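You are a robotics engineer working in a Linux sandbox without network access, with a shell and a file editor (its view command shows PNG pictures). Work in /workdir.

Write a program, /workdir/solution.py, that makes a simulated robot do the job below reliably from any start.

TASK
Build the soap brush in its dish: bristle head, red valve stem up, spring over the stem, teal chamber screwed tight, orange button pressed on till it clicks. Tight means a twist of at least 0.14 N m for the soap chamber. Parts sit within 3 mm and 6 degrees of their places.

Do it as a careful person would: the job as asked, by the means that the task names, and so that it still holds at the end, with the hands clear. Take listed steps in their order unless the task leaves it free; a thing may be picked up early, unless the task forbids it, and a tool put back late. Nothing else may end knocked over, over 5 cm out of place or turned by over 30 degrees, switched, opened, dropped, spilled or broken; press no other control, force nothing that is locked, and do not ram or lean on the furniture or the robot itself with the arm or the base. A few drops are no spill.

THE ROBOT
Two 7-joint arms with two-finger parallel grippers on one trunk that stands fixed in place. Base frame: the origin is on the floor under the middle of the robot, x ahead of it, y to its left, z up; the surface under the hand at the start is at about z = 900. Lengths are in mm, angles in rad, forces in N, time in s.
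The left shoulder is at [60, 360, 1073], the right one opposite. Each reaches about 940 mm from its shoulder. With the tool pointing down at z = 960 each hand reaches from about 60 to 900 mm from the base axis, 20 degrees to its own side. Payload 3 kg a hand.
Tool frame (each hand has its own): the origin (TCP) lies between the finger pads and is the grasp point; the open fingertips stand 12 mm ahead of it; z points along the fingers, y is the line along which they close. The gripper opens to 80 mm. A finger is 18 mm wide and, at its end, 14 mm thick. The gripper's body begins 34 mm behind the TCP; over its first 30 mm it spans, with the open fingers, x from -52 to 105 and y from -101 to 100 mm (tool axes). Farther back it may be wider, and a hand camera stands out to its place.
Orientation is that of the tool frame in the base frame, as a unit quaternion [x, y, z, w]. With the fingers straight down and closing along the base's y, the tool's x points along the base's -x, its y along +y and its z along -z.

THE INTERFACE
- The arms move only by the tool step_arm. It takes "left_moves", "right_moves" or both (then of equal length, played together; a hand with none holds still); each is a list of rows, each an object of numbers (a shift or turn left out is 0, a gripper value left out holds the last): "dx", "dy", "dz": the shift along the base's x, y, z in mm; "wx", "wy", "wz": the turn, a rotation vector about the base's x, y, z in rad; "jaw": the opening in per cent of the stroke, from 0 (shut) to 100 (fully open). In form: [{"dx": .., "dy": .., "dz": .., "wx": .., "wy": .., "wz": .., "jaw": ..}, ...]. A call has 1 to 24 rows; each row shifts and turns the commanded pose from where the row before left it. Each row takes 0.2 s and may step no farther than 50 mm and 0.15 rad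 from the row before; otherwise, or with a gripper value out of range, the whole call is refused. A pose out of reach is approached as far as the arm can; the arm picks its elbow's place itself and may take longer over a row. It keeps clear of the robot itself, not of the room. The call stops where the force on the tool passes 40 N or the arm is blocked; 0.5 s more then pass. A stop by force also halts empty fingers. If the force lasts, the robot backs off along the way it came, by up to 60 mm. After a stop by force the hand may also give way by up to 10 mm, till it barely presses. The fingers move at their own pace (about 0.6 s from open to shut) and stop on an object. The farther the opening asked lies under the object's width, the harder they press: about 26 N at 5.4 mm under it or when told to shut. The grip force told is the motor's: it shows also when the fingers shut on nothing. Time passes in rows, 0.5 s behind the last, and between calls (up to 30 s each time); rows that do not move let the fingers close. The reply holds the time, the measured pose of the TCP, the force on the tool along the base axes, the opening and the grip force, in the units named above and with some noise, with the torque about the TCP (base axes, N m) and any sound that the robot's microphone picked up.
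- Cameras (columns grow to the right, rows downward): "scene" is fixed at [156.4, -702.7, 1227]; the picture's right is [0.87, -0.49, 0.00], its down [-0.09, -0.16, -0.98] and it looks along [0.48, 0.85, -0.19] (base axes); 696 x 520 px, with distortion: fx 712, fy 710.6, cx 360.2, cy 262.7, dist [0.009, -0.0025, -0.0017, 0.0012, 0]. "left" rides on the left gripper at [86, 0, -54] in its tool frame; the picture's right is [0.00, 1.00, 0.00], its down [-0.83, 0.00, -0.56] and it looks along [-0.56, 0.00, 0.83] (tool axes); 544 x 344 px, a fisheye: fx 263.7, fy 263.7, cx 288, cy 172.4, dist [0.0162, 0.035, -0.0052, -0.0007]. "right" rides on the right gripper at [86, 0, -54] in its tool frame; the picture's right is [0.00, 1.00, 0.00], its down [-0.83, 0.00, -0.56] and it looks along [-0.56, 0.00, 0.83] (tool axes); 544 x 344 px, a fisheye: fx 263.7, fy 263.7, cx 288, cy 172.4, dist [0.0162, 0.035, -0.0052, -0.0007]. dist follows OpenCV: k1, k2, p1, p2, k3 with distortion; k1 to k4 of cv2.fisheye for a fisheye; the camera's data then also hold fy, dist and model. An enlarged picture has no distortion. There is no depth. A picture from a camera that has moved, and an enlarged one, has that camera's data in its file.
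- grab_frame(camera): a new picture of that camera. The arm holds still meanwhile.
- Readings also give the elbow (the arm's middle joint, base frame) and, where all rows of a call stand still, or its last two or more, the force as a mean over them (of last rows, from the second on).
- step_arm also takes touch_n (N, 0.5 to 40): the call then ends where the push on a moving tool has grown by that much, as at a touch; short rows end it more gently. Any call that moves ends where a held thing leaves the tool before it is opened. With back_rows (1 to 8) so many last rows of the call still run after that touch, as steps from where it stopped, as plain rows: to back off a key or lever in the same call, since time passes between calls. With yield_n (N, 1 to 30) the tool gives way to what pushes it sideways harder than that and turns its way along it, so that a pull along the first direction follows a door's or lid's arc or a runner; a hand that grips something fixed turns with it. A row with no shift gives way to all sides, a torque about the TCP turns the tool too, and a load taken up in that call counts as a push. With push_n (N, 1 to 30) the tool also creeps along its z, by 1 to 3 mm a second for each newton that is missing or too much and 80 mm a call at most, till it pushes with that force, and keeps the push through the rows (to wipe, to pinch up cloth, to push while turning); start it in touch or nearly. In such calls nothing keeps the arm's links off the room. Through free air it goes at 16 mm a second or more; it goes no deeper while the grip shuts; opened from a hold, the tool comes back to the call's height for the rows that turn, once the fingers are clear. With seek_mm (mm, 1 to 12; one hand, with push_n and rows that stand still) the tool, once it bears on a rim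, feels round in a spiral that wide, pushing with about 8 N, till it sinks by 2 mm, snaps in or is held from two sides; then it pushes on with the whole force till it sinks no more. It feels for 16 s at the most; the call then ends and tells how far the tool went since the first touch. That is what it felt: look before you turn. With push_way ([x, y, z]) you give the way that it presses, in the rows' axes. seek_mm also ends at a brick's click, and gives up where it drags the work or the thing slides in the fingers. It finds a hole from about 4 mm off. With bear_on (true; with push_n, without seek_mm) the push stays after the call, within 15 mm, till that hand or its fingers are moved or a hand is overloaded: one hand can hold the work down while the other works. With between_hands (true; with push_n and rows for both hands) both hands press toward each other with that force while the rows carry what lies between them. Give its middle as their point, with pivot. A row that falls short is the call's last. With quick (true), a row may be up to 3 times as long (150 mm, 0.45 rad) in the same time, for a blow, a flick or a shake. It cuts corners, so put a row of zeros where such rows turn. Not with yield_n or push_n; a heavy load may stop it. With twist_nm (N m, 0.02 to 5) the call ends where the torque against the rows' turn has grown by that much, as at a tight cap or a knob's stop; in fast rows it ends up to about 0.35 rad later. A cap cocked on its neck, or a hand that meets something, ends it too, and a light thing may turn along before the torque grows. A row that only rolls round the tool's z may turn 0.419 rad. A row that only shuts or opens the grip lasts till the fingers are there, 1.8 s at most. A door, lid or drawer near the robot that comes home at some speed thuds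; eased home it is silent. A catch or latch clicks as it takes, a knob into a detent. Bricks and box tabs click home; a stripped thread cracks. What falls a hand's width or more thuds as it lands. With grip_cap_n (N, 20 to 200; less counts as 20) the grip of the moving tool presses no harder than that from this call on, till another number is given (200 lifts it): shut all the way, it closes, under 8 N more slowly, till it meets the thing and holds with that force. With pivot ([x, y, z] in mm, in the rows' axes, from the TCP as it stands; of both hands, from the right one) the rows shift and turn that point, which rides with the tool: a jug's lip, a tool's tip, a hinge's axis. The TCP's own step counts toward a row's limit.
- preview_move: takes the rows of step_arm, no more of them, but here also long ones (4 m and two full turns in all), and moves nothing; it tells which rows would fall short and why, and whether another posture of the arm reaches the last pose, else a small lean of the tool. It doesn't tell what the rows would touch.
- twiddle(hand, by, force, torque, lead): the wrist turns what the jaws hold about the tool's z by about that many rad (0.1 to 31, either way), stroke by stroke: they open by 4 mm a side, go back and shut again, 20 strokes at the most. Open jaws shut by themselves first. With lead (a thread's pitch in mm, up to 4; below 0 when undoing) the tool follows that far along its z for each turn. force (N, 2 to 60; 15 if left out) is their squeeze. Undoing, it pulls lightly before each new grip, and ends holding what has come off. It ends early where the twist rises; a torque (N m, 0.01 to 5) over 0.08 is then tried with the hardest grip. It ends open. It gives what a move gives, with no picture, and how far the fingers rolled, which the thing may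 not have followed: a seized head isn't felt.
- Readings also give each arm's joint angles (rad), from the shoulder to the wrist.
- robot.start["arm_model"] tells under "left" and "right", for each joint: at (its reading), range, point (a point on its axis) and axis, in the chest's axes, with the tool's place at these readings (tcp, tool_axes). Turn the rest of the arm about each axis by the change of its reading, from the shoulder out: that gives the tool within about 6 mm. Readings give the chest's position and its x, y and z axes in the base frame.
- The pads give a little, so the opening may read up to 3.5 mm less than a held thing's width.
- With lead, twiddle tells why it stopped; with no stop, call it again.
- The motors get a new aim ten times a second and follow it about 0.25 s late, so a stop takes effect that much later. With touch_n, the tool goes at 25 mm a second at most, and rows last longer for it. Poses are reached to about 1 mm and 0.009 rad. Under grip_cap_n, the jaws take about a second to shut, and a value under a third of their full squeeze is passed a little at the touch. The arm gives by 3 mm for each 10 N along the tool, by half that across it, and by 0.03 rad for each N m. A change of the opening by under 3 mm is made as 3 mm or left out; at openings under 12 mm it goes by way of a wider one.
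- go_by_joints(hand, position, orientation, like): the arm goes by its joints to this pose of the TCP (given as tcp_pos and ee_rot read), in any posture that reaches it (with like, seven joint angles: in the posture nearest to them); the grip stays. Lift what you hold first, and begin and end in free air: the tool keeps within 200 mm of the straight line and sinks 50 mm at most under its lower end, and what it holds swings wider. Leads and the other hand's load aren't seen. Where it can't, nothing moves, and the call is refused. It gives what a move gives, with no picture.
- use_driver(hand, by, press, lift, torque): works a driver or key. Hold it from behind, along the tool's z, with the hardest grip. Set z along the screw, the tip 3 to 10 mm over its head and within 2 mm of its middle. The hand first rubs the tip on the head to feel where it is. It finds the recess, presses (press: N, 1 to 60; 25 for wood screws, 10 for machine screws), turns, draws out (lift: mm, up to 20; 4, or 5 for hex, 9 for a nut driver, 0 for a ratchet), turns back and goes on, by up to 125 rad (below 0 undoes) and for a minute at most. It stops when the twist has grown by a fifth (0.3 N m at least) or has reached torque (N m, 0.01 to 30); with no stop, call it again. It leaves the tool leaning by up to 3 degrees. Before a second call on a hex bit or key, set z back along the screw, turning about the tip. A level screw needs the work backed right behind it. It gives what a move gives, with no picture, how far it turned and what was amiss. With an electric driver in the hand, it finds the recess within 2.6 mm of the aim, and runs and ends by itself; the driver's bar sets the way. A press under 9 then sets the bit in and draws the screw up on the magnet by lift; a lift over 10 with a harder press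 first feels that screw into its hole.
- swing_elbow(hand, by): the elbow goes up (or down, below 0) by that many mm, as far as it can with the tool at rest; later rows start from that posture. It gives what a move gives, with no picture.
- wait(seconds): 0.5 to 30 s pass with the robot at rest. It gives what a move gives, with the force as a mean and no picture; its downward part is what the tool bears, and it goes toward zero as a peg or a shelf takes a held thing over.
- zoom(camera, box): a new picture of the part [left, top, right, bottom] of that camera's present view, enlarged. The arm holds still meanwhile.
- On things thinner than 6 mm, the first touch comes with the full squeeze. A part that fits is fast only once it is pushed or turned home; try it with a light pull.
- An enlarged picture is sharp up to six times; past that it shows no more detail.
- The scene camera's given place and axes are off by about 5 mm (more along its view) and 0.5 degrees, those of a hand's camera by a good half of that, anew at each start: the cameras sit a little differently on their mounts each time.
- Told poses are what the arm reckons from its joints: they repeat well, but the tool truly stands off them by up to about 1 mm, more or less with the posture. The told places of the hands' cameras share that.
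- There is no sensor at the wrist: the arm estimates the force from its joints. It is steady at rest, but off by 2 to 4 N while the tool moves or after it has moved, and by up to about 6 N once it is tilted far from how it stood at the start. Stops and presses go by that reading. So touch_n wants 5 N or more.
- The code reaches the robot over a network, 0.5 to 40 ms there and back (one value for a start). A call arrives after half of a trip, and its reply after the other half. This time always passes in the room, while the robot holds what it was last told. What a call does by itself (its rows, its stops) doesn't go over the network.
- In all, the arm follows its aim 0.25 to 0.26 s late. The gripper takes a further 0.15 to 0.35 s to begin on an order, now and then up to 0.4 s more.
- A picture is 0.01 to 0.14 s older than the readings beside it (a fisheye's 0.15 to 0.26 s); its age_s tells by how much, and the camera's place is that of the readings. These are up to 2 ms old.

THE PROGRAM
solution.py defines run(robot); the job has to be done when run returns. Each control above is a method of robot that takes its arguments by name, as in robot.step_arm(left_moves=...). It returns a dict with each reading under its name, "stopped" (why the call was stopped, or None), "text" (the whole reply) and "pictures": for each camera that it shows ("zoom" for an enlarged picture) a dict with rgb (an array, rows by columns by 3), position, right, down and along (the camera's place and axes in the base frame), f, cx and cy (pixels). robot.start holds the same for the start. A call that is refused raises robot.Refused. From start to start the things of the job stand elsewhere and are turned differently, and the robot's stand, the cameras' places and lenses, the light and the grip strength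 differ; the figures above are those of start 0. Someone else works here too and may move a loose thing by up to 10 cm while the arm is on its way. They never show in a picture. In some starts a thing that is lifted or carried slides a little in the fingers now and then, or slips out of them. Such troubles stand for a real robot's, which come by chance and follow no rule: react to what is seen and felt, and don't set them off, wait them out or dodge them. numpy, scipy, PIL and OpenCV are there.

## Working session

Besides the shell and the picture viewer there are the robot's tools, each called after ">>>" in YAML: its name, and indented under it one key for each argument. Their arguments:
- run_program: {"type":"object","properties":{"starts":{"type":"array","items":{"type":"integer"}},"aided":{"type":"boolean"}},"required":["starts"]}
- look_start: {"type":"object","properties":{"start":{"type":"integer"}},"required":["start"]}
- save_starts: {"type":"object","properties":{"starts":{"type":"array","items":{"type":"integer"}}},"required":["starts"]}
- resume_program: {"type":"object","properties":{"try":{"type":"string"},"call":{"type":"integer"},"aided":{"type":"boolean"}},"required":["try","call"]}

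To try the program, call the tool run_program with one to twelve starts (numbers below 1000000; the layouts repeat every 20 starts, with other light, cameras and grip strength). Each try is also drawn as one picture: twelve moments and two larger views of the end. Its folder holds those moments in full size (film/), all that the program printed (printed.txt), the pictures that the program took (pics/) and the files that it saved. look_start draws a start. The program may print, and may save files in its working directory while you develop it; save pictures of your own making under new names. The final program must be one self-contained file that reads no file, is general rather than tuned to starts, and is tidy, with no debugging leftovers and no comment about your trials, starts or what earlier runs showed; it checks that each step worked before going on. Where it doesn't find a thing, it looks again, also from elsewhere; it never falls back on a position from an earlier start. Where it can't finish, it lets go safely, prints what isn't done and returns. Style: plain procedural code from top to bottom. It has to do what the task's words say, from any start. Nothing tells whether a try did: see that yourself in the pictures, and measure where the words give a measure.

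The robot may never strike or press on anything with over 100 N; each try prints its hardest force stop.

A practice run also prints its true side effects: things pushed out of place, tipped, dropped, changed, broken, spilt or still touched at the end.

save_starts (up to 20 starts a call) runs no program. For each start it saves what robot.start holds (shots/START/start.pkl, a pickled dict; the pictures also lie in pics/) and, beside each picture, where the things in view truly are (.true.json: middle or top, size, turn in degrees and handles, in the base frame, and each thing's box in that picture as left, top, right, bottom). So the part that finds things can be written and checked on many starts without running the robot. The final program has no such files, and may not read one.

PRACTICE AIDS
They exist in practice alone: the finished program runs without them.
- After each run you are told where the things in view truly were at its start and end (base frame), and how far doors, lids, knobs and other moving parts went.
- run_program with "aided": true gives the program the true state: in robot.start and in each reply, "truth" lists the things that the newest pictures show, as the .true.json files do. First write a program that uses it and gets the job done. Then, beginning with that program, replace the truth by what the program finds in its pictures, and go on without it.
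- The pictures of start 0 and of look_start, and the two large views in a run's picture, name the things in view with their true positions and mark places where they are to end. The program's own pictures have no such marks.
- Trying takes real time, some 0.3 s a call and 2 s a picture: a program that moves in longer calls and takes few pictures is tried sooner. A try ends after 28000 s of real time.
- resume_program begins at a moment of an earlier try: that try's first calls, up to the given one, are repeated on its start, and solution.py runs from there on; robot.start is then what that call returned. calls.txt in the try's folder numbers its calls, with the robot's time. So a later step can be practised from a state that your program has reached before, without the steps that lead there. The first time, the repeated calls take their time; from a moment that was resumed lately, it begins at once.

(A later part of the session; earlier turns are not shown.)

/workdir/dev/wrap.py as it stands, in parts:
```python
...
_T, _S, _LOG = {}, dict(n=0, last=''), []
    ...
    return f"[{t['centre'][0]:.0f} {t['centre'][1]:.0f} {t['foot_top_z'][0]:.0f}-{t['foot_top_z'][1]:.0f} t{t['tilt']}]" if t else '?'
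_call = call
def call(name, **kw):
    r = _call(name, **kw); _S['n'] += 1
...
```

```bash
cd /workdir && sed -n '56,175p' runs/017_start1/printed.txt | cut -c1-200
```

```text
   57 t90 l n1  [528.3  93.1 935.5] yaw-29 lean0.1 o7.3 F[ 1.2  0.3 -0.4] Tz0.08  
>> put left valve 0.0
   58 t92 l n5  [ 527.6   92.9 1001.9] yaw-29 lean0.1 o7.3 F[ 0.6  2.  -0.8] Tz0.06  
   59 t94 l n6  [ 435.1   64.9 1008.4] yaw-38 lean0.2 o7.3 F[ 2.6  1.6 -1.5] Tz0.11  
   60   fit_held valve q0.57 [434.5 65.0 973.5 t0.3] true [435 65 973-1017 t0] held [ 1.  -0.3 35.3] guess [ 0.3  0.  35.4] 0.1s
   60   fit_upright head q0.52 [434.5 64.5 905.5 t0.2] true [435 64 905-951 t0]  0.2s
   61 t95 l n3  [435.2  64.8 992.3] yaw-38 lean0.5 o7.3 F[ 1.1  0.8 -0.1] Tz0.13  
   62 t97 l n7 {'touch_n': 6} [436.   63.9 974.1] yaw-38 lean0.5 o7.3 F[-0.1  1.6  4.5] Tz0.11  
   63 t99 l n1  [436.1  63.9 974.3] yaw-38 lean0.5 o32.4 F[ 0.5  0.2 -1. ] Tz0.08  
   64 t100 l n4  [ 435.5   64.1 1009.4] yaw-38 lean0.5 o32.4 F[ 1.   0.4 -1.1] Tz0.13  
   65   fit_upright valve q0.53 [435.6 64.2 939.7 t0.3] true [436 64 939-983 t0]  0.1s
>> pick spring
   66 t102 l n9  [ 613.8    6.1 1008. ] yaw-2 lean0.1 o32.4 F[ 0.6  0.3 -1. ] Tz0.16  
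   67 t104 l n4  [614.5   6.4 953.4] yaw-2 lean0.1 o32.4 F[ 1.1  2.9 -3.2] Tz0.06  
   68   fit_upright spring q0.54 [609.6 4.8 900.0 t0.0] true [609 5 900-924 t0]  0.0s
   69 t105 l n3  [609.4   5.2 943. ] yaw-2 lean0.1 o32.4 F[ 0.8  0.7 -0.3] Tz0.13  
   70 t106 l n5 {'touch_n': 7} [609.3   4.8 920.8] yaw-2 lean0.1 o32.4 F[ 2.2  1.6 -0.9] Tz0.26  
   71 t108 l n1  [609.3   4.8 920.8] yaw-2 lean0.1 o14.0 F[ 2.2  1.6 -0.8] Tz0.26  
>> put left spring 0.0
   72 t109 l n6  [ 609.1    4.6 1017.8] yaw-2 lean0.1 o14.0 F[1.1 1.2 0.5] Tz0.21  
   73 t112 l n9  [ 435.1   64.5 1027. ] yaw-38 lean0.3 o14.0 F[ 2.2  1.4 -1.4] Tz0.11  
   74   fit_held spring q0.57 [434.6 64.7 1007.1 t0.1] true [435 65 1007-1031 t0] held [ 0.7 -0.2 20.2] guess [-0.3  0.  20.8] 0.0s
   74   fit_upright valve q0.59 [435.5 64.4 939.7 t0.3] true [436 64 939-983 t0]  0.1s
   75 t113 l n3  [ 436.    64.2 1009.6] yaw-38 lean0.6 o14.0 F[ 1.9  0.7 -0.1] Tz0.17  
   76 t116 l n12 {'touch_n': 6} [436.5  64.  977.4] yaw-38 lean0.6 o14.0 F[1.2 1.6 0.1] Tz-0.07 STOP stopped in row 12 (left hand): the force on the tool changed by as much as was asked; the commanded
   77 t117 l n1  [435.8  63.7 977.3] yaw-38 lean0.6 o32.1 F[ 0.6  1.3 -0.3] Tz-0.1  
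   78 t118 l n4  [ 435.2   64.  1009. ] yaw-38 lean0.5 o32.1 F[ 1.7  1.3 -1.5] Tz0.17  
   79   fit_upright spring q0.53 [435.4 63.9 957.2 t0.3] true [436 64 957-981 t0]  0.0s
>> pick chamber
   80 t120 l n1  [ 435.3   64.  1009. ] yaw-38 lean0.5 o74.0 F[ 1.7  1.3 -1.5] Tz0.17  
   81 t123 l n10  [ 541.5 -136.3 1009.2] yaw-31 lean0.1 o74.0 F[-0.7  1.3 -1.9] Tz0.18  
   82 t124 l n3  [ 541.5 -136.2  982.1] yaw-31 lean0.2 o74.0 F[ 1.4  1.1 -1.3] Tz0.16  
   83   fit_upright chamber q0.64 [539.3 -137.8 900.3 t0.0] true [539 -137 900-952 t0]  0.1s
   84 t125 l n3  [ 539.4 -137.6  972.6] yaw-31 lean0.2 o74.0 F[0.7 0.5 0.5] Tz0.12  
   85 t128 l n9 {'touch_n': 7} [ 539.2 -137.7  931.7] yaw-31 lean0.1 o74.0 F[2.1 1.5 0.2] Tz0.22  
   86 t129 l n1  [ 539.2 -137.6  931.7] yaw-31 lean0.2 o51.0 F[2.1 1.5 0. ] Tz0.23  
>> put left chamber 0.0
   87 t131 l n6  [ 539.1 -137.2 1029.1] yaw-31 lean0.2 o51.0 F[ 0.1 -0.3 -0.7] Tz0.25  
   88 t134 l n10  [ 434.5   65.  1037.2] yaw-38 lean0.3 o51.0 F[ 1.8  0.6 -1.4] Tz0.13  
   89   fit_held chamber q0.56 [434.5 64.9 1005.8 t0.6] true [435 65 1006-1058 t0] held [ 0.7 -0.1 31.5] guess [-0.1  0.  31.4] 0.1s
   89   fit_upright head q0.47 [434.6 64.1 905.5 t0.2] true [435 64 905-951 t0]  0.1s
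   90 t135 l n3  [ 435.2   64.1 1020.1] yaw-38 lean0.5 o51.0 F[ 1.9  0.  -1.5] Tz0.19  
   91 t139 l n16 {'touch_n': 6} [436.   63.5 976.8] yaw-38 lean0.5 o51.0 F[ 1.2  0.9 -0.9] Tz0.08 STOP stopped in row 16 (left hand): the force on the tool changed by as much as was asked; the command
   92 t140 l n1  [435.5  64.3 976.9] yaw-38 lean0.5 o74.0 F[ 1.3  1.4 -2.4] Tz0.15  
   93 t141 l n4  [ 434.8   63.9 1024.7] yaw-38 lean0.5 o74.0 F[ 0.7  2.9 -0.7] Tz0.14  
   94   fit_upright chamber q0.59 [435.6 64.5 945.2 t0.4] true [436 65 945-997 t0]  0.1s
>> screw
   95   fit_upright chamber q0.60 [435.6 64.5 945.4 t0.4] true [436 65 945-997 t0]  0.2s
   96 t145 l n13  [ 435.2   64.9 1024.3] yaw49 lean0.4 o74.0 F[ 2.1  1.  -0.7] Tz0.1  
   97 t146 l n3  [ 435.3   64.8 1015.5] yaw49 lean0.4 o74.0 F[-0.7  0.   0.9] Tz0.14  
   98 t148 l n8 {'touch_n': 7} [435.7  64.9 977.5] yaw49 lean0.4 o74.0 F[ 0.5 -0.1  0. ] Tz0.13  
   99 t150 l n1  [435.8  64.9 977.5] yaw49 lean0.4 o50.8 F[ 0.6 -0.2  0. ] Tz0.12  
  100 t155 l n23 {'push_n': 10} [435.5  64.2 975.1] yaw-203 lean0.5 o50.8 F[0.3 2.9 9.4] Tz0.12  
  101 t156 l n5 {'push_n': 1} [435.3  64.7 975.3] yaw-203 lean0.5 o50.8 F[2.3 1.  1.9] Tz0.13  
  102 t157 l n1  [435.3  64.8 974.2] yaw-203 lean0.5 o73.7 F[1.9 1.4 0.5] Tz0.13  
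  103 t163 l n24  [435.4  65.  973.8] yaw-14 lean0.3 o73.7 F[ 0.6  1.4 -1.1] Tz0.12  
  104 t165 l n10  [435.2  65.  973.9] yaw48 lean0.3 o73.7 F[ 1.6  0.9 -0.2] Tz0.04  
  105 t167 l n1  [435.3  65.  974. ] yaw48 lean0.4 o51.0 F[ 1.6  0.9 -0.3] Tz0.04  
  106 t172 l n23 {'push_n': 10} [436.3  64.5 971.7] yaw-204 lean0.4 o51.0 F[0.3 1.3 9.7] Tz0.17  
  107 t174 l n5 {'push_n': 1} [435.9  64.9 971.8] yaw-204 lean0.4 o51.0 F[2.2 1.4 1.7] Tz0.15  
  108 t175 l n1  [435.7  65.3 970.8] yaw-204 lean0.4 o74.0 F[ 1.6  1.  -0.2] Tz0.14  
  109 t180 l n24  [435.5  65.6 970.9] yaw-14 lean0.3 o74.0 F[ 1.4  0.4 -2.2] Tz0.18  
  110 t182 l n10  [435.6  65.1 970.9] yaw49 lean0.1 o74.0 F[ 0.7  1.2 -2.3] Tz-0.05  
  111 t184 l n1  [435.5  65.2 970.8] yaw49 lean0.1 o51.6 F[ 0.7  1.3 -2.3] Tz-0.04  
  112 t189 l n23 {'push_n': 10} [436.2  64.  969. ] yaw-183 lean0.1 o51.6 F[0.1 1.4 9.2] Tz0.26  
  113 t191 l n5 {'push_n': 1} [435.6  64.9 969.5] yaw-183 lean0.3 o51.6 F[ 0.2  2.  -0.3] Tz0.22  
  114 t192 l n1  [435.6  64.9 969.4] yaw-183 lean0.3 o73.4 F[ 0.3  2.1 -0.8] Tz0.21  
  115 t197 l n24  [435.1  64.8 969. ] yaw9 lean0.3 o73.4 F[ 1.2  1.  -2.2] Tz0.19  
  116 t199 l n7  [435.4  64.5 969.2] yaw49 lean0.1 o73.4 F[-0.2  0.4 -1.4] Tz0.06  
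  117 t201 l n1  [435.4  64.5 969.2] yaw49 lean0.1 o51.6 F[ 0.   0.4 -1.6] Tz0.06  
  118 t202 l n5 {'push_n': 25} [436.3  64.1 966.2] yaw49 lean0.2 o51.6 F[-4.3  2.2 20.9] Tz0.05  
  119 t205 l n24 {'push_n': 25, 'twist_nm': 0.22} [437.   64.  963.2] yaw36 lean0.4 o51.6 F[-0.3  0.6  0.6] Tz0.11 STOP stopped in row 6 (left hand): the torque grew by the amount asked; the commanded
  120 t206 l n5 {'push_n': 25} [437.6  63.2 962.6] yaw36 lean0.5 o51.6 F[-6.   5.8 26.1] Tz0.12  
  121 t207 l n24 {'push_n': 25, 'twist_nm': 0.22} [437.7  63.2 963. ] yaw33 lean0.5 o51.6 F[1.6 2.1 1.6] Tz0.25 STOP stopped in row 3 (left hand): the torque grew by the amount asked; the commanded po
  122 t209 l n5 {'push_n': 1} [437.7  63.2 963.1] yaw33 lean0.5 o51.6 F[ 2.1  2.  -0.6] Tz0.24  
  123 t210 l n1  [437.7  63.2 963.1] yaw33 lean0.5 o73.7 F[ 2.3  2.3 -1. ] Tz0.24  
  124 t212 l n5  [ 437.7   63.3 1025.9] yaw33 lean0.6 o73.7 F[ 1.3 -0.2 -1.2] Tz-0.08  
  125   fit_upright chamber q0.63 [438.0 63.9 939.7 t0.4] true [438 64 939-991 t0]  0.2s
>> centre
  126   fit_upright dish q0.73 [435.6 63.9 900.2 t0.0] true [436 64 900-916 t0]  0.1s
  127   fit_upright chamber q0.62 [438.0 63.9 939.7 t0.4] true [438 64 939-991 t0]  0.2s
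  128 t215 l n11  [ 438.2   63.9 1017.1] yaw-38 lean0.0 o73.7 F[ 0.   0.9 -0.9] Tz0.15  
  129 t216 l n3  [ 438.2   63.9 1009.9] yaw-38 lean0.0 o73.7 F[0.6 0.9 0.6] Tz0.16  
  130 t218 l n8 {'touch_n': 7} [438.4  63.8 970.8] yaw-38 lean0.0 o73.7 F[ 0.7  1.9 -1.7] Tz0.06  
  131 t220 l n1  [438.4  63.9 971.1] yaw-38 lean0.0 o51.6 F[-0.4  1.  -1.2] Tz0.09  
  132 t221 l n3  [438.4  64.1 974.1] yaw-38 lean0.0 o51.6 F[ 0.3  0.1 -2.6] Tz0.09  
  133 t222 l n3  [435.3  63.3 974.8] yaw-38 lean0.0 o51.6 F[ 1.9  1.  -1.6] Tz0.07  
  134 t224 l n4 {'touch_n': 6} [435.5  63.6 971.3] yaw-38 lean0.1 o51.6 F[ 0.8  1.9 -0.6] Tz0.16 STOP stopped in row 4 (left hand): the force on the tool changed by as much as was asked; the commanded
  135 t225 l n1  [435.5  63.6 971.3] yaw-38 lean0.1 o73.7 F[ 0.9  1.9 -1.2] Tz0.15  
  136 t226 l n4  [ 435.3   63.9 1019.8] yaw-38 lean0.1 o73.7 F[ 1.1  0.9 -1.5] Tz0.16  
  137   fit_upright dish q0.79 [435.8 63.8 900.2 t0.0] true [436 64 900-916 t0]  0.2s
  138   fit_upright chamber q0.60 [435.0 63.8 939.7 t0.4] true [435 64 939-991 t0]  0.2s
>> pick button
  139 t228 l n1  [ 435.3   63.9 1019.8] yaw-38 lean0.1 o59.7 F[ 1.2  0.9 -1.5] Tz0.15  
  140 t229 l n6  [ 512.   -21.2 1017.3] yaw-10 lean0.1 o59.7 F[ 1.6  0.7 -1.8] Tz0.04  
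  141 t231 l n5  [511.8 -21.8 953.5] yaw-10 lean0.0 o59.7 F[ 0.6  1.9 -1.1] Tz0.12  
  142   fit_upright button q0.82 [510.4 -23.7 900.2 t0.0] true [510 -23 900-923 t0]  0.1s
  143 t232 l n3  [510.1 -24.1 944.2] yaw-10 lean0.0 o59.7 F[ 1.7  1.6 -0.5] Tz0.18  
  144 t234 l n5 {'touch_n': 7} [510.5 -23.9 918.8] yaw-10 lean0.1 o59.7 F[ 1.3  1.4 -1. ] Tz0.13  
  145 t235 l n1  [510.5 -23.9 918.7] yaw-10 lean0.1 o37.5 F[ 1.2  1.4 -1. ] Tz0.14  
>> put left button 0.0
  146 t237 l n6  [ 510.1  -23.6 1023.7] yaw-10 lean0.1 o37.5 F[-0.2  0.8 -1.2] Tz0.18  
  147 t239 l n6  [ 435.5   64.4 1032.3] yaw-38 lean0.4 o37.5 F[ 0.9  1.3 -1.4] Tz0.22  
  148   fit_held button q0.73 [436.6 63.4 1012.8 t2.6] true [435 65 1014-1038 t1] held [-1.8 -0.4 19.8] guess [ 0.1 -0.  18.5] 0.0s
  148   fit_upright chamber q0.59 [435.0 64.3 939.7 t0.4] true [435 64 939-991 t0]  0.1s
  149 t240 l n3  [ 434.3   65.2 1016.4] yaw-38 lean2.6 o38.6 F[ 1.2  0.3 -1.3] Tz0.08  
  150 t242 l n5 {'touch_n': 6} [ 435.1   64.8 1004.8] yaw-38 lean2.4 o38.9 F[ 0.2 -1.2  2.7] Tz0.09  
  151 t243 l n1  [ 434.7   65.  1002.8] yaw-38 lean2.4 o59.7 F[-0.1 -0.2 -1.4] Tz0.07  
  152 t244 l n4  [ 434.7   65.  1035.9] yaw-38 lean2.4 o59.7 F[-0.2  0.8 -1.7] Tz0.22  
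  153   fit_upright button q0.89 [434.3 65.5 986.7 t0.2] true [434 66 986-1010 t0]  0.1s
>> press
  154   fit_upright button q0.89 [434.2 65.5 986.8 t0.2] true [434 66 986-1010 t0]  0.1s
  155 t246 l n3  [ 434.    65.8 1034.9] yaw-38 lean0.2 o59.7 F[ 0.4  0.6 -0.5] Tz0.27  
  156 t247 l n1  [ 434.    65.9 1034.8] yaw-38 lean0.2 o0.0 F[ 0.3  0.6 -0.6] Tz0.27  
  157 t250 l n15 {'touch_n': 6} [ 434.2   66.  1021.9] yaw-38 lean0.2 o0.0 F[ 1.8  1.8 -0.1] Tz0.24 STOP stopped in row 12 (left hand): the force on the tool changed by as much as was asked; the comma
  158 t251 l n3  [ 433.6   65.  1035.1] yaw-38 lean0.2 o0.0 F[ 0.6  1.6 -1.4] Tz0.17  
  159 t254 l n15 {'touch_n': 12} [ 435.    64.6 1020.8] yaw-38 lean0.2 o0.0 F[1.  1.4 0.1] Tz0.11 STOP stopped in row 15 (left hand): the force on the tool changed by as much as was asked; the command
  160 t256 l n3  [ 433.7   65.6 1034.7] yaw-38 lean0.4 o0.0 F[ 1.3  1.9 -1.6] Tz0.0  
>> centre
  161   fit_upright dish q0.80 [435.9 63.9 900.1 t0.0] true [436 64 900-916 t0]  0.1s
```

View /workdir/runs/017_start1/film.png

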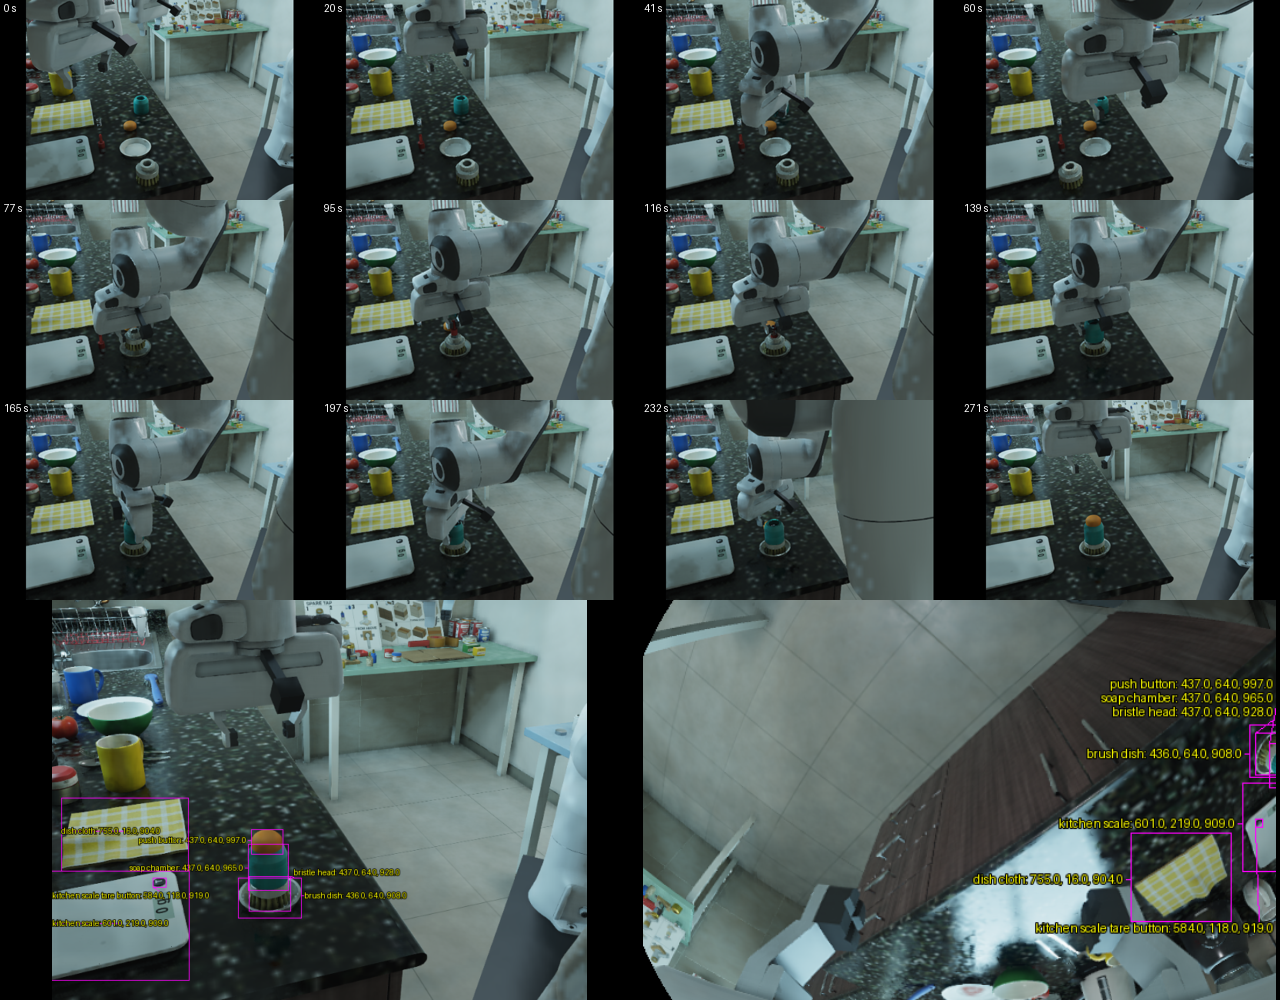

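```bash
cd /workdir && python3 - <<'E'
s=open('dev/wrap.py').read()
s=s.replace("_call = call\n","""import builtins as _b
_out = open('log.txt', 'w')
def print(*a):
    _b.print(*a, file=_out, flush=True)
    if not str(a[0]).startswith((' ', '>>', 'CPU', 'END')): _b.print(_S['n'], *a)
_call = call
""",1)
open('dev/wrap.py','w').write(s)
E
cat dev/main.py dev/wrap.py > solution.py
```

```text
(no output)
```

>>> run_program:
  starts: [0,2,3,4,5,6]
  aided: true

```text
start 0: the program ran to its end; ended at 255 s after 158 calls; force stops 0; side effects: none; picture: runs/018_start0/film.png
truly, at the start (base frame, mm): brush dish middle [576.0, -16.0, 908.0], turned -64.0 degrees; bristle head middle [632.0, 106.0, 923.0], turned 133.0 degrees; brush valve middle [748.0, 152.0, 922.0], turned 114.0 degrees; valve spring middle [586.0, -98.0, 912.0], turned -167.0 degrees; soap chamber middle [645.0, -176.0, 926.0], turned -9.0 degrees; push button middle [690.0, -31.0, 912.0], turned 59.0 degrees; kitchen scale tare button middle [797.0, -29.0, 919.0], slid to -0.0 (shut 0.0, open 2.0); dish cloth middle [845.0, -222.0, 904.0], its own corners [[750.0, -128.0, 903.0], [751.0, -317.0, 904.0], [939.0, -314.0, 903.0], [937.0, -130.0, 903.0]], 100% lying open; mug of coffee middle [840.0, -435.0, 947.0], turned -120.0 degrees
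truly, at the end (base frame, mm): brush dish middle [577.0, -14.0, 908.0], turned -66.0 degrees; bristle head middle [577.0, -13.0, 928.0], turned 109.0 degrees; brush valve middle [577.0, -13.0, 961.0], turned 84.0 degrees; valve spring middle [576.0, -13.0, 969.0], turned -172.0 degrees; soap chamber middle [577.0, -13.0, 965.0], turned -43.0 degrees; push button middle [577.0, -13.0, 998.0], turned 139.0 degrees; kitchen scale tare button middle [797.0, -29.0, 919.0], slid to -0.0 (shut 0.0, open 2.0); kitchen scale middle [880.0, 30.0, 909.0], turned -87.0 degrees; dish cloth middle [845.0, -222.0, 904.0], its own corners [[750.0, -128.0, 903.0], [751.0, -317.0, 904.0], [939.0, -314.0, 903.0], [937.0, -130.0, 903.0]], 100% lying open
truly, parts that move: kitchen scale tare button slides from 0 (shut) to 2 (open) mm: -0 at the start, -0 to -0 on the way, -0 at the end; blender speed dial turns from 0 (shut) to 120 (open) degrees: 0 at the start, 0 to 0 on the way, 0 at the end; left crockery cupboard door turns from 0 (shut) to 100 (open) degrees: 0 at the start, 0 to 0 on the way, 0 at the end; dial turns from 0 (shut) to 355 (open) degrees: 0 at the start, 0 to 0 on the way, 0 at the end
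157 The brush is built.

start 2: the program ran to its end; ended at 261 s after 178 calls; force stops 0; side effects: none; picture: runs/018_start2/film.png
truly, at the start (base frame, mm): brush dish middle [692.0, 137.0, 908.0], turned -71.0 degrees; bristle head middle [704.0, 0.0, 923.0], turned -30.0 degrees; brush valve middle [597.0, 73.0, 922.0], turned -56.0 degrees; valve spring middle [631.0, 19.0, 912.0], turned -157.0 degrees; soap chamber middle [683.0, -107.0, 926.0], turned -115.0 degrees; push button middle [808.0, -56.0, 912.0], turned -1.0 degrees
truly, at the end (base frame, mm): brush dish middle [694.0, 136.0, 908.0], turned -73.0 degrees; bristle head middle [693.0, 136.0, 928.0], turned -21.0 degrees; brush valve middle [693.0, 135.0, 961.0], turned -65.0 degrees; valve spring middle [693.0, 135.0, 969.0], turned -131.0 degrees; soap chamber middle [693.0, 136.0, 965.0], turned 179.0 degrees; push button middle [692.0, 135.0, 1001.0], turned 0.0 degrees; kitchen scale tare button middle [897.0, 70.0, 919.0], slid to -0.0 (shut 0.0, open 2.0); kitchen scale middle [980.0, 130.0, 909.0], turned -87.0 degrees; dish cloth middle [945.0, -123.0, 904.0], its own corners [[850.0, -28.0, 903.0], [851.0, -217.0, 904.0], [1039.0, -214.0, 903.0], [1037.0, -31.0, 903.0]], 100% lying open
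truly, parts that move: kitchen scale tare button slides from 0 (shut) to 2 (open) mm: -0 at the start, -0 to -0 on the way, -0 at the end; blender speed dial turns from 0 (shut) to 120 (open) degrees: 0 at the start, 0 to 0 on the way, 0 at the end; left crockery cupboard door turns from 0 (shut) to 100 (open) degrees: 0 at the start, 0 to 0 on the way, 0 at the end; dial turns from 0 (shut) to 355 (open) degrees: 0 at the start, 0 to 0 on the way, 0 at the end
137 Trying again: the button is not in its place.
157 Trying again: the button was not where it had been seen.
178 Trying again: the button was not where it had been seen.
178 Trying again: no hand can get at the button.
178 Trying again: no hand can get at the button.
178 Trying again: no hand can get at the button.
178 Not done: gave up on install('button', []).

start 3: the program ran to its end; ended at 260 s after 178 calls; force stops 0; side effects: none; picture: runs/018_start3/film.png
truly, at the start (base frame, mm): brush dish middle [448.0, 20.0, 908.0], turned -54.0 degrees; bristle head middle [614.0, -90.0, 923.0], turned -88.0 degrees; brush valve middle [493.0, 190.0, 922.0], turned -67.0 degrees; valve spring middle [575.0, -18.0, 912.0], turned 74.0 degrees; soap chamber middle [514.0, -62.0, 926.0], turned 52.0 degrees; push button middle [542.0, 126.0, 912.0], turned 45.0 degrees; knob middle [785.0, 460.0, 1175.0], turned -45.0 degrees; kitchen scale middle [636.0, 255.0, 909.0], turned -42.0 degrees; kitchen scale tare button middle [620.0, 154.0, 919.0], slid to -0.0 (shut 0.0, open 2.0); kitchen roll middle [785.0, 460.0, 1024.0], turned -45.0 degrees; blender lid middle [962.0, 212.0, 1262.0], turned -45.0 degrees; dish cloth middle [790.0, 51.0, 904.0], its own corners [[656.0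, 51.0, 903.0], [790.0, -82.0, 904.0], [922.0, 53.0, 903.0], [790.0, 181.0, 903.0]], 100% lying open; milk jug middle [834.0, 304.0, 950.0], turned -135.0 degrees; blender jug middle [979.0, 194.0, 1153.0], turned -45.0 degrees; blender speed dial middle [896.0, 147.0, 985.0], turned to 0.0 degrees (shut 0.0, open 120.0); mug of coffee middle [937.0, -103.0, 947.0], turned -75.0 degrees
truly, at the end (base frame, mm): brush dish middle [448.0, 23.0, 908.0], turned -55.0 degrees; bristle head middle [449.0, 24.0, 928.0], turned -49.0 degrees; brush valve middle [448.0, 24.0, 961.0], turned -89.0 degrees; valve spring middle [448.0, 25.0, 969.0], turned 75.0 degrees; soap chamber middle [449.0, 24.0, 965.0], turned 92.0 degrees; push button middle [448.0, 24.0, 998.0], turned 75.0 degrees; kitchen scale tare button middle [620.0, 154.0, 919.0], slid to -0.0 (shut 0.0, open 2.0); kitchen scale middle [636.0, 255.0, 909.0], turned -42.0 degrees; knob middle [785.0, 460.0, 1175.0], turned -45.0 degrees; dish cloth middle [790.0, 51.0, 904.0], its own corners [[656.0, 51.0, 903.0], [790.0, -82.0, 904.0], [922.0, 53.0, 903.0], [790.0, 181.0, 903.0]], 100% lying open
truly, parts that move: kitchen scale tare button slides from 0 (shut) to 2 (open) mm: -0 at the start, -0 to -0 on the way, -0 at the end; blender speed dial turns from 0 (shut) to 120 (open) degrees: 0 at the start, 0 to 0 on the way, 0 at the end; dial turns from 0 (shut) to 355 (open) degrees: 0 at the start, 0 to 0 on the way, 0 at the end; left crockery cupboard door turns from 0 (shut) to 100 (open) degrees: 0 at the start, 0 to 0 on the way, 0 at the end
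133 Trying again: the brush is off the middle of its dish.
177 The brush is built.

start 4: the program ran to its end; ended at 251 s after 394 calls; force stops 0; side effects: none; picture: runs/018_start4/film.png
truly, at the start (base frame, mm): brush dish middle [593.0, -14.0, 908.0], turned -180.0 degrees; bristle head middle [622.0, 183.0, 923.0], turned 93.0 degrees; brush valve middle [558.0, 101.0, 922.0], turned -37.0 degrees; valve spring middle [741.0, 46.0, 912.0], turned -91.0 degrees; soap chamber middle [739.0, -112.0, 926.0], turned 14.0 degrees; push button middle [627.0, 89.0, 912.0], turned -140.0 degrees; kitchen scale tare button middle [847.0, 20.0, 919.0], slid to -0.0 (shut 0.0, open 2.0); kitchen scale middle [930.0, 80.0, 909.0], turned -87.0 degrees
truly, at the end (base frame, mm): brush dish middle [593.0, -15.0, 908.0], turned -180.0 degrees; bristle head middle [595.0, -17.0, 928.0], turned 76.0 degrees; brush valve middle [595.0, -17.0, 961.0], turned -49.0 degrees; valve spring middle [741.0, 46.0, 912.0], turned -91.0 degrees; soap chamber middle [739.0, -112.0, 926.0], turned 14.0 degrees; push button middle [627.0, 89.0, 912.0], turned -140.0 degrees; kitchen scale tare button middle [847.0, 20.0, 919.0], slid to -0.0 (shut 0.0, open 2.0); kitchen scale middle [930.0, 80.0, 909.0], turned -87.0 degrees; dish cloth middle [895.0, -173.0, 904.0], its own corners [[800.0, -78.0, 903.0], [801.0, -267.0, 904.0], [989.0, -264.0, 903.0], [987.0, -81.0, 903.0]], 100% lying open; blender speed dial middle [1037.0, -180.0, 985.0], turned to 0.0 degrees (shut 0.0, open 120.0)
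truly, parts that move: kitchen scale tare button slides from 0 (shut) to 2 (open) mm: -0 at the start, -0 to -0 on the way, -0 at the end; left crockery cupboard door turns from 0 (shut) to 100 (open) degrees: 0 at the start, 0 to 0 on the way, 0 at the end; blender speed dial turns from 0 (shut) to 120 (open) degrees: 0 at the start, 0 to 0 on the way, 0 at the end
67 Trying again: the valve does not go in.
134 Trying again: cannot see the valve.
199 Trying again: cannot see the valve.
264 Trying again: cannot see the valve.
329 Trying again: cannot see the valve.
394 Trying again: cannot see the valve.
394 Not done: gave up on install('valve', []).

start 5: the program ran to its end; ended at 218 s after 136 calls; force stops 0; side effects: none; picture: runs/018_start5/film.png
truly, at the start (base frame, mm): brush dish middle [392.0, 21.0, 908.0], turned -114.0 degrees; bristle head middle [615.0, -84.0, 923.0], turned 119.0 degrees; brush valve middle [540.0, 4.0, 922.0], turned 78.0 degrees; valve spring middle [488.0, 84.0, 912.0], turned 30.0 degrees; soap chamber middle [501.0, -68.0, 926.0], turned 152.0 degrees; push button middle [541.0, -134.0, 912.0], turned 50.0 degrees; kitchen scale tare button middle [584.0, 119.0, 919.0], slid to -0.0 (shut 0.0, open 2.0); kitchen scale middle [601.0, 219.0, 909.0], turned -42.0 degrees; knob middle [749.0, 425.0, 1175.0], turned -45.0 degrees; kitchen roll middle [749.0, 425.0, 1024.0], turned -45.0 degrees
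truly, at the end (base frame, mm): brush dish middle [393.0, 19.0, 908.0], turned -115.0 degrees; bristle head middle [392.0, 19.0, 928.0], turned 118.0 degrees; brush valve middle [392.0, 19.0, 961.0], turned 90.0 degrees; valve spring middle [391.0, 18.0, 969.0], turned -6.0 degrees; soap chamber middle [392.0, 19.0, 965.0], turned 145.0 degrees; push button middle [392.0, 19.0, 998.0], turned 50.0 degrees; kitchen scale tare button middle [584.0, 119.0, 919.0], slid to -0.0 (shut 0.0, open 2.0); kitchen scale middle [601.0, 219.0, 909.0], turned -42.0 degrees; dish cloth middle [755.0, 16.0, 904.0], its own corners [[621.0, 16.0, 903.0], [755.0, -117.0, 904.0], [886.0, 18.0, 903.0], [754.0, 146.0, 903.0]], 100% lying open
truly, parts that move: kitchen scale tare button slides from 0 (shut) to 2 (open) mm: -0 at the start, -0 to -0 on the way, -0 at the end; blender speed dial turns from 0 (shut) to 120 (open) degrees: 0 at the start, 0 to 0 on the way, 0 at the end; dial turns from 0 (shut) to 355 (open) degrees: 0 at the start, 0 to 0 on the way, 0 at the end
135 The brush is built.

start 6: the program ran to its end; ended at 220 s after 139 calls; force stops 0; side effects: none; picture: runs/018_start6/film.png
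truly, at the start (base frame, mm): brush dish middle [497.0, 75.0, 908.0], turned -36.0 degrees; bristle head middle [534.0, 189.0, 923.0], turned -133.0 degrees; brush valve middle [528.0, -39.0, 922.0], turned -73.0 degrees; valve spring middle [441.0, 19.0, 912.0], turned -42.0 degrees; soap chamber middle [585.0, -81.0, 926.0], turned 72.0 degrees; push button middle [701.0, 4.0, 912.0], turned 42.0 degrees; kitchen scale tare button middle [655.0, 189.0, 919.0], slid to -0.0 (shut 0.0, open 2.0); kitchen scale middle [672.0, 290.0, 909.0], turned -42.0 degrees; knob middle [820.0, 495.0, 1175.0], turned -45.0 degrees
truly, at the end (base frame, mm): brush dish middle [499.0, 74.0, 908.0], turned -39.0 degrees; bristle head middle [500.0, 75.0, 928.0], turned -175.0 degrees; brush valve middle [500.0, 75.0, 961.0], turned -95.0 degrees; valve spring middle [500.0, 74.0, 969.0], turned -179.0 degrees; soap chamber middle [500.0, 75.0, 965.0], turned 50.0 degrees; push button middle [500.0, 74.0, 998.0], turned -21.0 degrees; kitchen scale tare button middle [655.0, 189.0, 919.0], slid to -0.0 (shut 0.0, open 2.0); kitchen scale middle [672.0, 290.0, 909.0], turned -42.0 degrees; dish cloth middle [825.0, 86.0, 904.0], its own corners [[692.0, 86.0, 903.0], [826.0, -47.0, 904.0], [957.0, 89.0, 903.0], [825.0, 217.0, 903.0]], 100% lying open
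truly, parts that move: kitchen scale tare button slides from 0 (shut) to 2 (open) mm: -0 at the start, -0 to -0 on the way, -0 at the end; blender speed dial turns from 0 (shut) to 120 (open) degrees: 0 at the start, 0 to 0 on the way, 0 at the end; left crockery cupboard door turns from 0 (shut) to 100 (open) degrees: 0 at the start, 0 to 0 on the way, 0 at the end; dial turns from 0 (shut) to 355 (open) degrees: 0 at the start, 0 to 0 on the way, 0 at the end
138 The brush is built.
```

```bash
cd /workdir; for d in runs/018*; do echo $d; tail -n 2 $d/log.txt; done
```

```text
runs/018_start0
CPU 15.880878242 SOUNDS ['snap']
END dish[577 -14 900-916 t0] head[577 -13 905-951 t0] valve[577 -13 939-983 t0] spring[576 -13 957-981 t0] chamber[577 -13 939-991 t0] button[577 -13 986-1010 t0]
runs/018_start2
CPU 22.03742124 SOUNDS []
END dish[694 136 900-916 t0] head[693 136 905-951 t0] valve[693 135 939-983 t0] spring[693 135 957-981 t0] chamber[693 136 939-991 t0] button[692 135 984-1018 t12]
runs/018_start3
CPU 13.699155097 SOUNDS ['snap']
END dish[448 23 900-916 t0] head[449 24 905-951 t0] valve[448 24 939-983 t0] spring[448 25 957-981 t0] chamber[449 24 939-991 t0] button[448 24 986-1010 t0]
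runs/018_start4
CPU 70.202700433 SOUNDS []
END dish[593 -15 900-916 t0] head[595 -17 905-951 t0] valve[595 -17 939-983 t0] spring[741 46 900-924 t0] chamber[739 -112 900-952 t0] button[627 89 900-923 t0]
runs/018_start5
CPU 13.864493859 SOUNDS ['snap']
END dish[393 19 900-916 t0] head[392 19 905-951 t0] valve[392 19 939-983 t0] spring[391 18 957-981 t0] chamber[392 19 939-991 t0] button[392 19 986-1010 t0]
runs/018_start6
CPU 16.476170816 SOUNDS ['snap']
END dish[499 74 900-916 t0] head[500 75 905-951 t0] valve[500 75 939-983 t0] spring[500 74 957-981 t0] chamber[500 75 939-991 t0] button[500 74 986-1010 t0]
```

```bash
cd /workdir && awk '/pick button/{f=1} f' runs/018_start2/log.txt | head -24 | cut -c1-190; echo; awk '/pick head/{f=1} f' runs/018_start4/log.txt | head -82 | cut -c1-190
```

```text
>> pick button
>> calibrate right
  115 t187 l n3  [ 692.6  136.5 1035.2] yaw-19 lean0.3 o74.4 F[ 1.8 -0.2  1.1] Tz0.0  
  116 t191 l n13  [ 380.   440.2 1220.2] yaw-0 lean0.3 o74.4 F[-0.2 -0.2  1.4] Tz0.03  
  117 t196 r n24  [ 665.6  113.9 1021.8] yaw-2 lean0.2 o80.0 F[ 0.9 -1.5  0.4] Tz-0.09  
  118   fit_upright dish q0.79 [693.2 137.1 904.1 t0.0] true [694 136 900-916 t0]  0.3s
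  119 t199 r n13  [ 665.6  114.8 1021.9] yaw78 lean0.3 o80.0 F[ 1.4 -2.2  0.7] Tz-0.02  
  120   fit_upright dish q0.80 [691.8 135.7 903.6 t0.0] true [694 136 900-916 t0]  0.3s
  121 t203 r n12  [ 664.6  113.8 1021.7] yaw153 lean0.2 o80.0 F[ 2.1 -1.5  0.2] Tz0.01  
  122   fit_upright dish q0.79 [692.9 134.0 903.8 t0.0] true [694 136 900-916 t0]  0.3s
   offsets {'left': array([ 2. , -2.1, -0.1]), 'right': array([-0.2, -1.6,  3.8])}
  123 t204 r n1  [ 664.5  113.8 1021.8] yaw152 lean0.2 o60.0 F[ 2.2 -1.5  0.2] Tz0.01  
  124 t208 r n17  [ 810.   -55.8 1017.4] yaw37 lean15.3 o60.0 F[ 1.7 -1.6  0. ] Tz0.05  
  125 t210 r n5  [810.3 -55.4 953.6] yaw37 lean15.3 o60.0 F[ 2.9 -1.6  1.2] Tz0.11  
  126   fit_upright button q0.90 [807.7 -56.4 900.1 t0.0] true [808 -56 900-923 t0]  0.1s
  127 t211 r n3  [807.7 -57.1 944. ] yaw37 lean15.3 o60.0 F[ 3.3 -2.8  1.7] Tz0.06  
  128 t213 r n5 {'touch_n': 7} [807.8 -55.9 919.7] yaw37 lean15.3 o60.0 F[ 1.2 -2.3  1.1] Tz-0.01  
  129 t214 r n1  [807.9 -56.  919.2] yaw37 lean15.3 o37.2 F[ 0.8 -2.   1.1] Tz-0.04  
>> put right button 0.2617993877991494
  130 t216 r n6  [ 807.5  -56.1 1024.2] yaw37 lean15.3 o37.2 F[ 3.  -1.4  0. ] Tz0.02  
  131 t219 r n10  [ 693.6  136.9 1031.7] yaw38 lean15.2 o37.2 F[ 2.5 -1.7  0.7] Tz-0.04  
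  132   fit_held button q0.66 [695.8 138.4 1011.7 t2.4] true [694 138 1013-1036 t0] held [ 1.5 -0.1 21.1] guess [ 5.4  0.  18.3] 0.4s
  132   fit_upright chamber q0.67 [693.1 134.7 939.1 t0.3] true [693 136 939-991 t0]  0.2s
  133 t220 r n3  [ 691.   133.1 1016.9] yaw38 lean13.3 o38.5 F[ 1.9 -1.  -0.2] Tz0.11  

>> pick head
>> calibrate left
    8 t16 l n8  [ 595.6  -16.6 1000. ] yaw5 lean0.2 o80.0 F[-0.2  0.1 -0.9] Tz0.03  
    9   fit_upright dish q0.52 [597.2 -16.4 890.1 t0.0] true [593 -14 900-916 t0]  0.4s
   10 t19 l n12  [ 597.3  -15.4 1000. ] yaw-75 lean0.1 o80.0 F[ 0.1  0.5 -0.3] Tz-0.01  
   11   fit_upright dish q0.60 [592.5 -18.5 888.9 t0.0] true [593 -14 900-916 t0]  0.4s
   12 t22 l n12  [592.4 -18.7 999.6] yaw-150 lean0.1 o80.0 F[-0.5  0.3  0.3] Tz-0.04  
   13   fit_upright dish q0.61 [589.7 -14.8 888.8 t0.0] true [593 -14 900-916 t0]  0.4s
   offsets {'left': array([  3.3,   2. , -10.7])}
   14 t24 l n1  [592.4 -18.7 999.7] yaw-150 lean0.1 o76.0 F[-0.5  0.2  0.3] Tz-0.04  
   15 t28 l n19  [622.9 178.1 978. ] yaw-18 lean0.3 o76.0 F[ 0.4 -0.1 -1. ] Tz0.04  
   16 t30 l n3  [622.3 178.6 976.2] yaw-18 lean0.3 o76.0 F[ 0.3  0.6 -0.7] Tz-0.04  
   17   fit_upright head q0.52 [622.8 182.4 900.1 t0.0] true [622 183 900-946 t0]  0.1s
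   18 t31 l n3  [622.6 182.6 966.2] yaw-18 lean0.3 o76.0 F[0.3 0.3 0.2] Tz-0.09  
   19 t33 l n7 {'touch_n': 7} [623.4 182.5 933.2] yaw-18 lean0.3 o76.0 F[-0.1 -0.5  0.6] Tz0.04  
   20 t34 l n1  [623.4 182.6 932.8] yaw-18 lean0.3 o53.0 F[-0.2 -0.4  0.6] Tz0.04  
>> put left head 0.0
   21 t36 l n5  [622.9 182.2 998.3] yaw-18 lean0.3 o53.0 F[-0.4 -0.6 -1.3] Tz-0.07  
   22 t38 l n9  [594.3 -15.  998.7] yaw-35 lean0.5 o53.0 F[ 0.2 -0.7 -0.4] Tz0.02  
   23 t39 l n3  [594.2 -15.  971. ] yaw-35 lean0.5 o53.0 F[-0.6  0.1 -0.6] Tz0.03  
   24   fit_held head q0.54 [593.9 -15.0 937.2 t0.4] true [593 -15 938-984 t0] held [ 2.6  0.2 31.4] guess [ 0.5  0.1 32.7] 0.1s
   24   fit_upright dish q0.56 [593.8 -14.4 899.9 t0.0] true [593 -14 900-916 t0]  0.1s
   25 t41 l n3  [595.2 -16.  952.4] yaw-35 lean0.8 o53.0 F[ 0.6  0.  -1.6] Tz0.11  
   26 t43 l n7 {'touch_n': 6} [595.4 -15.9 938.3] yaw-35 lean0.8 o53.0 F[-0.5  0.5  0. ] Tz0.16 STOP stopped in row 7 (left hand): the force on the tool changed by as much as was asked; the 
   27 t44 l n1  [595.4 -15.9 938.2] yaw-35 lean0.8 o76.0 F[-0.4  0.5 -0.3] Tz0.16  
   28 t45 l n4  [595.5 -15.8 980.5] yaw-35 lean0.8 o76.0 F[-0.2 -0.4 -1. ] Tz-0.07  
   29   fit_upright head q0.58 [595.1 -16.0 904.8 t0.3] true [594 -16 905-951 t0]  0.2s
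>> pick valve
   30 t47 l n1  [595.7 -15.8 980.6] yaw-35 lean0.8 o32.2 F[-0.2 -0.4 -1. ] Tz-0.06  
   31 t49 l n6  [558.3  98.2 978. ] yaw-28 lean0.1 o32.2 F[ 0.  -1.5  0.1] Tz0.05  
   32 t50 l n3  [558.6  98.1 974.1] yaw-28 lean0.2 o32.2 F[-0.2  0.1 -0.3] Tz0.1  
   33   fit_upright valve q0.72 [558.6 101.4 900.0 t0.0] true [558 101 900-944 t0]  0.1s
   34 t51 l n3  [558.2 100.8 964.1] yaw-28 lean0.2 o32.2 F[ 0.6 -0.4  0.3] Tz0.04  
   35 t53 l n6 {'touch_n': 7} [558.3 101.7 934.9] yaw-28 lean0.2 o32.2 F[0.4 0.2 0.2] Tz0.04  
   36 t54 l n1  [558.3 101.7 934.9] yaw-28 lean0.1 o7.4 F[0.5 0.2 0.1] Tz0.04  
>> put left valve 0.0
   37 t56 l n5  [ 558.3  101.6 1001.2] yaw-28 lean0.2 o7.4 F[-0.3  0.2 -1.6] Tz0.01  
   38 t57 l n7  [ 594.9  -16.3 1007.4] yaw-35 lean0.4 o7.4 F[-0.3 -0.3  0.2] Tz0.02  
   39   fit_held valve q0.52 [596.2 -16.9 971.6 t0.9] true [595 -16 973-1017 t1] held [ 1.   0.3 33.7] guess [-0.4 -0.1 34.9] 0.1s
   39   fit_upright head q0.45 [595.2 -15.8 904.8 t0.3] true [594 -16 905-951 t0]  0.2s
   40 t59 l n3  [595.8 -16.7 989.1] yaw-35 lean0.8 o7.4 F[ 0.3  0.6 -0.3] Tz-0.01  
   41 t60 l n7 {'touch_n': 6} [595.9 -17.  984.5] yaw-35 lean0.8 o7.4 F[-0.1 -0.1  0.5] Tz-0.02 STOP stopped in row 5 (left hand): the force on the tool changed by as much as was asked; the 
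   42 t61 l n3  [ 595.6  -16.6 1007.3] yaw-35 lean0.9 o7.4 F[-0.2 -0.7 -0.8] Tz-0.01  
   43 t62 l n3  [ 595.7  -16.6 1006.6] yaw-35 lean0.8 o7.4 F[-0.6 -0.4 -0.5] Tz0.02  
   44   fit_held valve q0.52 [596.8 -17.6 970.6 t0.4] true [595 -17 971-1016 t1] held [ 1.   0.2 33.7] guess [ 1.   0.3 33.7] 0.1s
   44   fit_upright head q0.44 [595.4 -16.4 904.8 t0.3] true [595 -16 905-951 t0]  0.2s
   45 t64 l n3  [595.7 -16.5 990. ] yaw-35 lean0.8 o7.4 F[0.5 0.2 0.2] Tz-0.05  
   46 t65 l n7 {'touch_n': 6} [596.2 -16.9 983.8] yaw-35 lean0.8 o7.4 F[-0.6  0.2  0.4] Tz-0.09 STOP stopped in row 5 (left hand): the force on the tool changed by as much as was asked; the 
   47 t66 l n3  [ 595.7  -16.6 1006.4] yaw-35 lean0.9 o7.4 F[ 0.4  0.2 -2.1] Tz0.02  
   48 t68 l n3  [ 595.7  -16.6 1006.2] yaw-35 lean0.8 o7.4 F[ 0.1 -0.9 -1.7] Tz0.06  
   49   fit_held valve q0.53 [597.1 -18.0 970.5 t0.3] true [595 -17 971-1016 t1] held [ 1.   0.2 33.8] guess [ 1.   0.2 33.7] 0.0s
   49   fit_upright head q0.43 [595.7 -16.8 904.8 t0.3] true [595 -16 905-951 t0]  0.2s
   50 t69 l n3  [595.8 -16.7 990.1] yaw-35 lean0.8 o7.4 F[ 0.7  0.1 -0.6] Tz-0.03  
   51 t70 l n7 {'touch_n': 6} [595.7 -17.2 983.7] yaw-35 lean0.8 o7.4 F[-0.6  0.4  0.4] Tz-0.06 STOP stopped in row 4 (left hand): the force on the tool changed by as much as was asked; the 
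   52 t71 l n3  [ 595.8  -17.3 1007.1] yaw-35 lean0.9 o7.4 F[-0.3  0.1 -0.9] Tz-0.08  
   53 t73 l n3  [ 595.8  -17.2 1006.9] yaw-35 lean1.0 o7.4 F[-0.5 -1.1 -0.4] Tz-0.09  
   54   fit_held valve q0.53 [596.8 -18.5 970.9 t0.4] true [595 -18 972-1016 t1] held [ 0.9  0.2 33.9] guess [ 1.   0.2 33.8] 0.1s
   54   fit_upright head q0.44 [595.4 -16.8 904.8 t0.3] true [595 -16 905-951 t0]  0.2s
   55 t74 l n3  [595.8 -16.9 989.4] yaw-35 lean1.3 o7.4 F[ 0.6  0.7 -0.8] Tz0.04  
   56 t76 l n7 {'touch_n': 6} [596.2 -16.9 984.1] yaw-35 lean1.3 o7.4 F[-0.1  1.3  1.4] Tz0.11 STOP stopped in row 5 (left hand): the force on the tool changed by as much as was asked; the c
   57 t77 l n3  [ 596.1  -16.8 1006.5] yaw-35 lean1.3 o7.4 F[-0.4  0.  -0.9] Tz-0.03  
   58 t78 l n3  [ 596.1  -16.9 1006.4] yaw-35 lean1.2 o7.4 F[0.8 0.  0.6] Tz0.05  
   59   fit_held valve q0.54 [597.4 -18.5 970.5 t0.4] true [596 -17 971-1016 t1] held [ 0.9  0.2 34. ] guess [ 0.9  0.2 33.9] 0.0s
   59   fit_upright head q0.43 [595.6 -16.9 904.8 t0.3] true [595 -16 905-951 t0]  0.2s
   60 t79 l n3  [595.2 -17.2 990.3] yaw-35 lean1.2 o7.4 F[ 0.1 -1.   0.7] Tz0.01  
   61 t81 l n7 {'touch_n': 6} [595.6 -17.2 983.7] yaw-35 lean1.1 o7.4 F[0.2 0.3 1.6] Tz0.05 STOP stopped in row 5 (left hand): the force on the tool changed by as much as was asked; the comm
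   62 t82 l n3  [ 595.3  -17.1 1006.6] yaw-35 lean1.2 o7.4 F[ 0.3 -0.4  0.1] Tz-0.12  
   63 t83 l n3  [ 595.3  -17.1 1006.5] yaw-35 lean1.2 o7.4 F[ 0.3 -0.3  0.1] Tz-0.12  
   64   fit_held valve q0.53 [596.6 -18.2 970.4 t0.3] true [595 -17 971-1016 t1] held [ 0.9  0.2 34. ] guess [ 0.9  0.2 34. ] 0.0s
   64   fit_upright head q0.44 [595.5 -16.7 904.8 t0.3] true [595 -17 905-951 t0]  0.1s
   65 t84 l n3  [595.2 -16.8 990.2] yaw-35 lean1.0 o7.4 F[ 0.8 -0.9 -0.9] Tz0.03  
   66 t86 l n7 {'touch_n': 6} [596.  -17.3 983.6] yaw-35 lean1.0 o7.4 F[0.3 0.3 2.6] Tz0.03 STOP stopped in row 5 (left hand): the force on the tool changed by as much as was asked; the comm
   67 t87 l n3  [ 595.4  -17.2 1006.2] yaw-35 lean1.0 o7.4 F[ 0.4 -0.4 -0.2] Tz0.0  
Trying again: the valve does not go in.
   68 t88 l n1  [ 595.4  -17.3 1006.1] yaw-35 lean1.0 o80.0 F[ 0.4 -0.6 -0.2] Tz0.01  
   69 t90 l n3  [ 595.1  -17.3 1034.8] yaw-35 lean1.0 o80.0 F[-0.1 -0.4  0.2] Tz-0.05  
>> pick valve
   70 t91 l n1  [ 595.1  -17.3 1034.8] yaw-35 lean1.0 o32.5 F[ 0.  -0.4  0.2] Tz-0.05  
   71 t92 l n3  [ 595.5  -17.  1023.6] yaw-36 lean0.1 o32.5 F[ 0.7 -0.5 -0.2] Tz-0.1  
   72   fit_upright valve q0.23 [586.6 -10.6 949.6 t0.2] true [595 -17 939-983 t0]  0.1s
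>> search
   73 t94 l n1  [ 595.4  -16.9 1023.7] yaw-36 lean0.1 o80.0 F[ 0.7 -0.6 -0.2] Tz-0.1  
```

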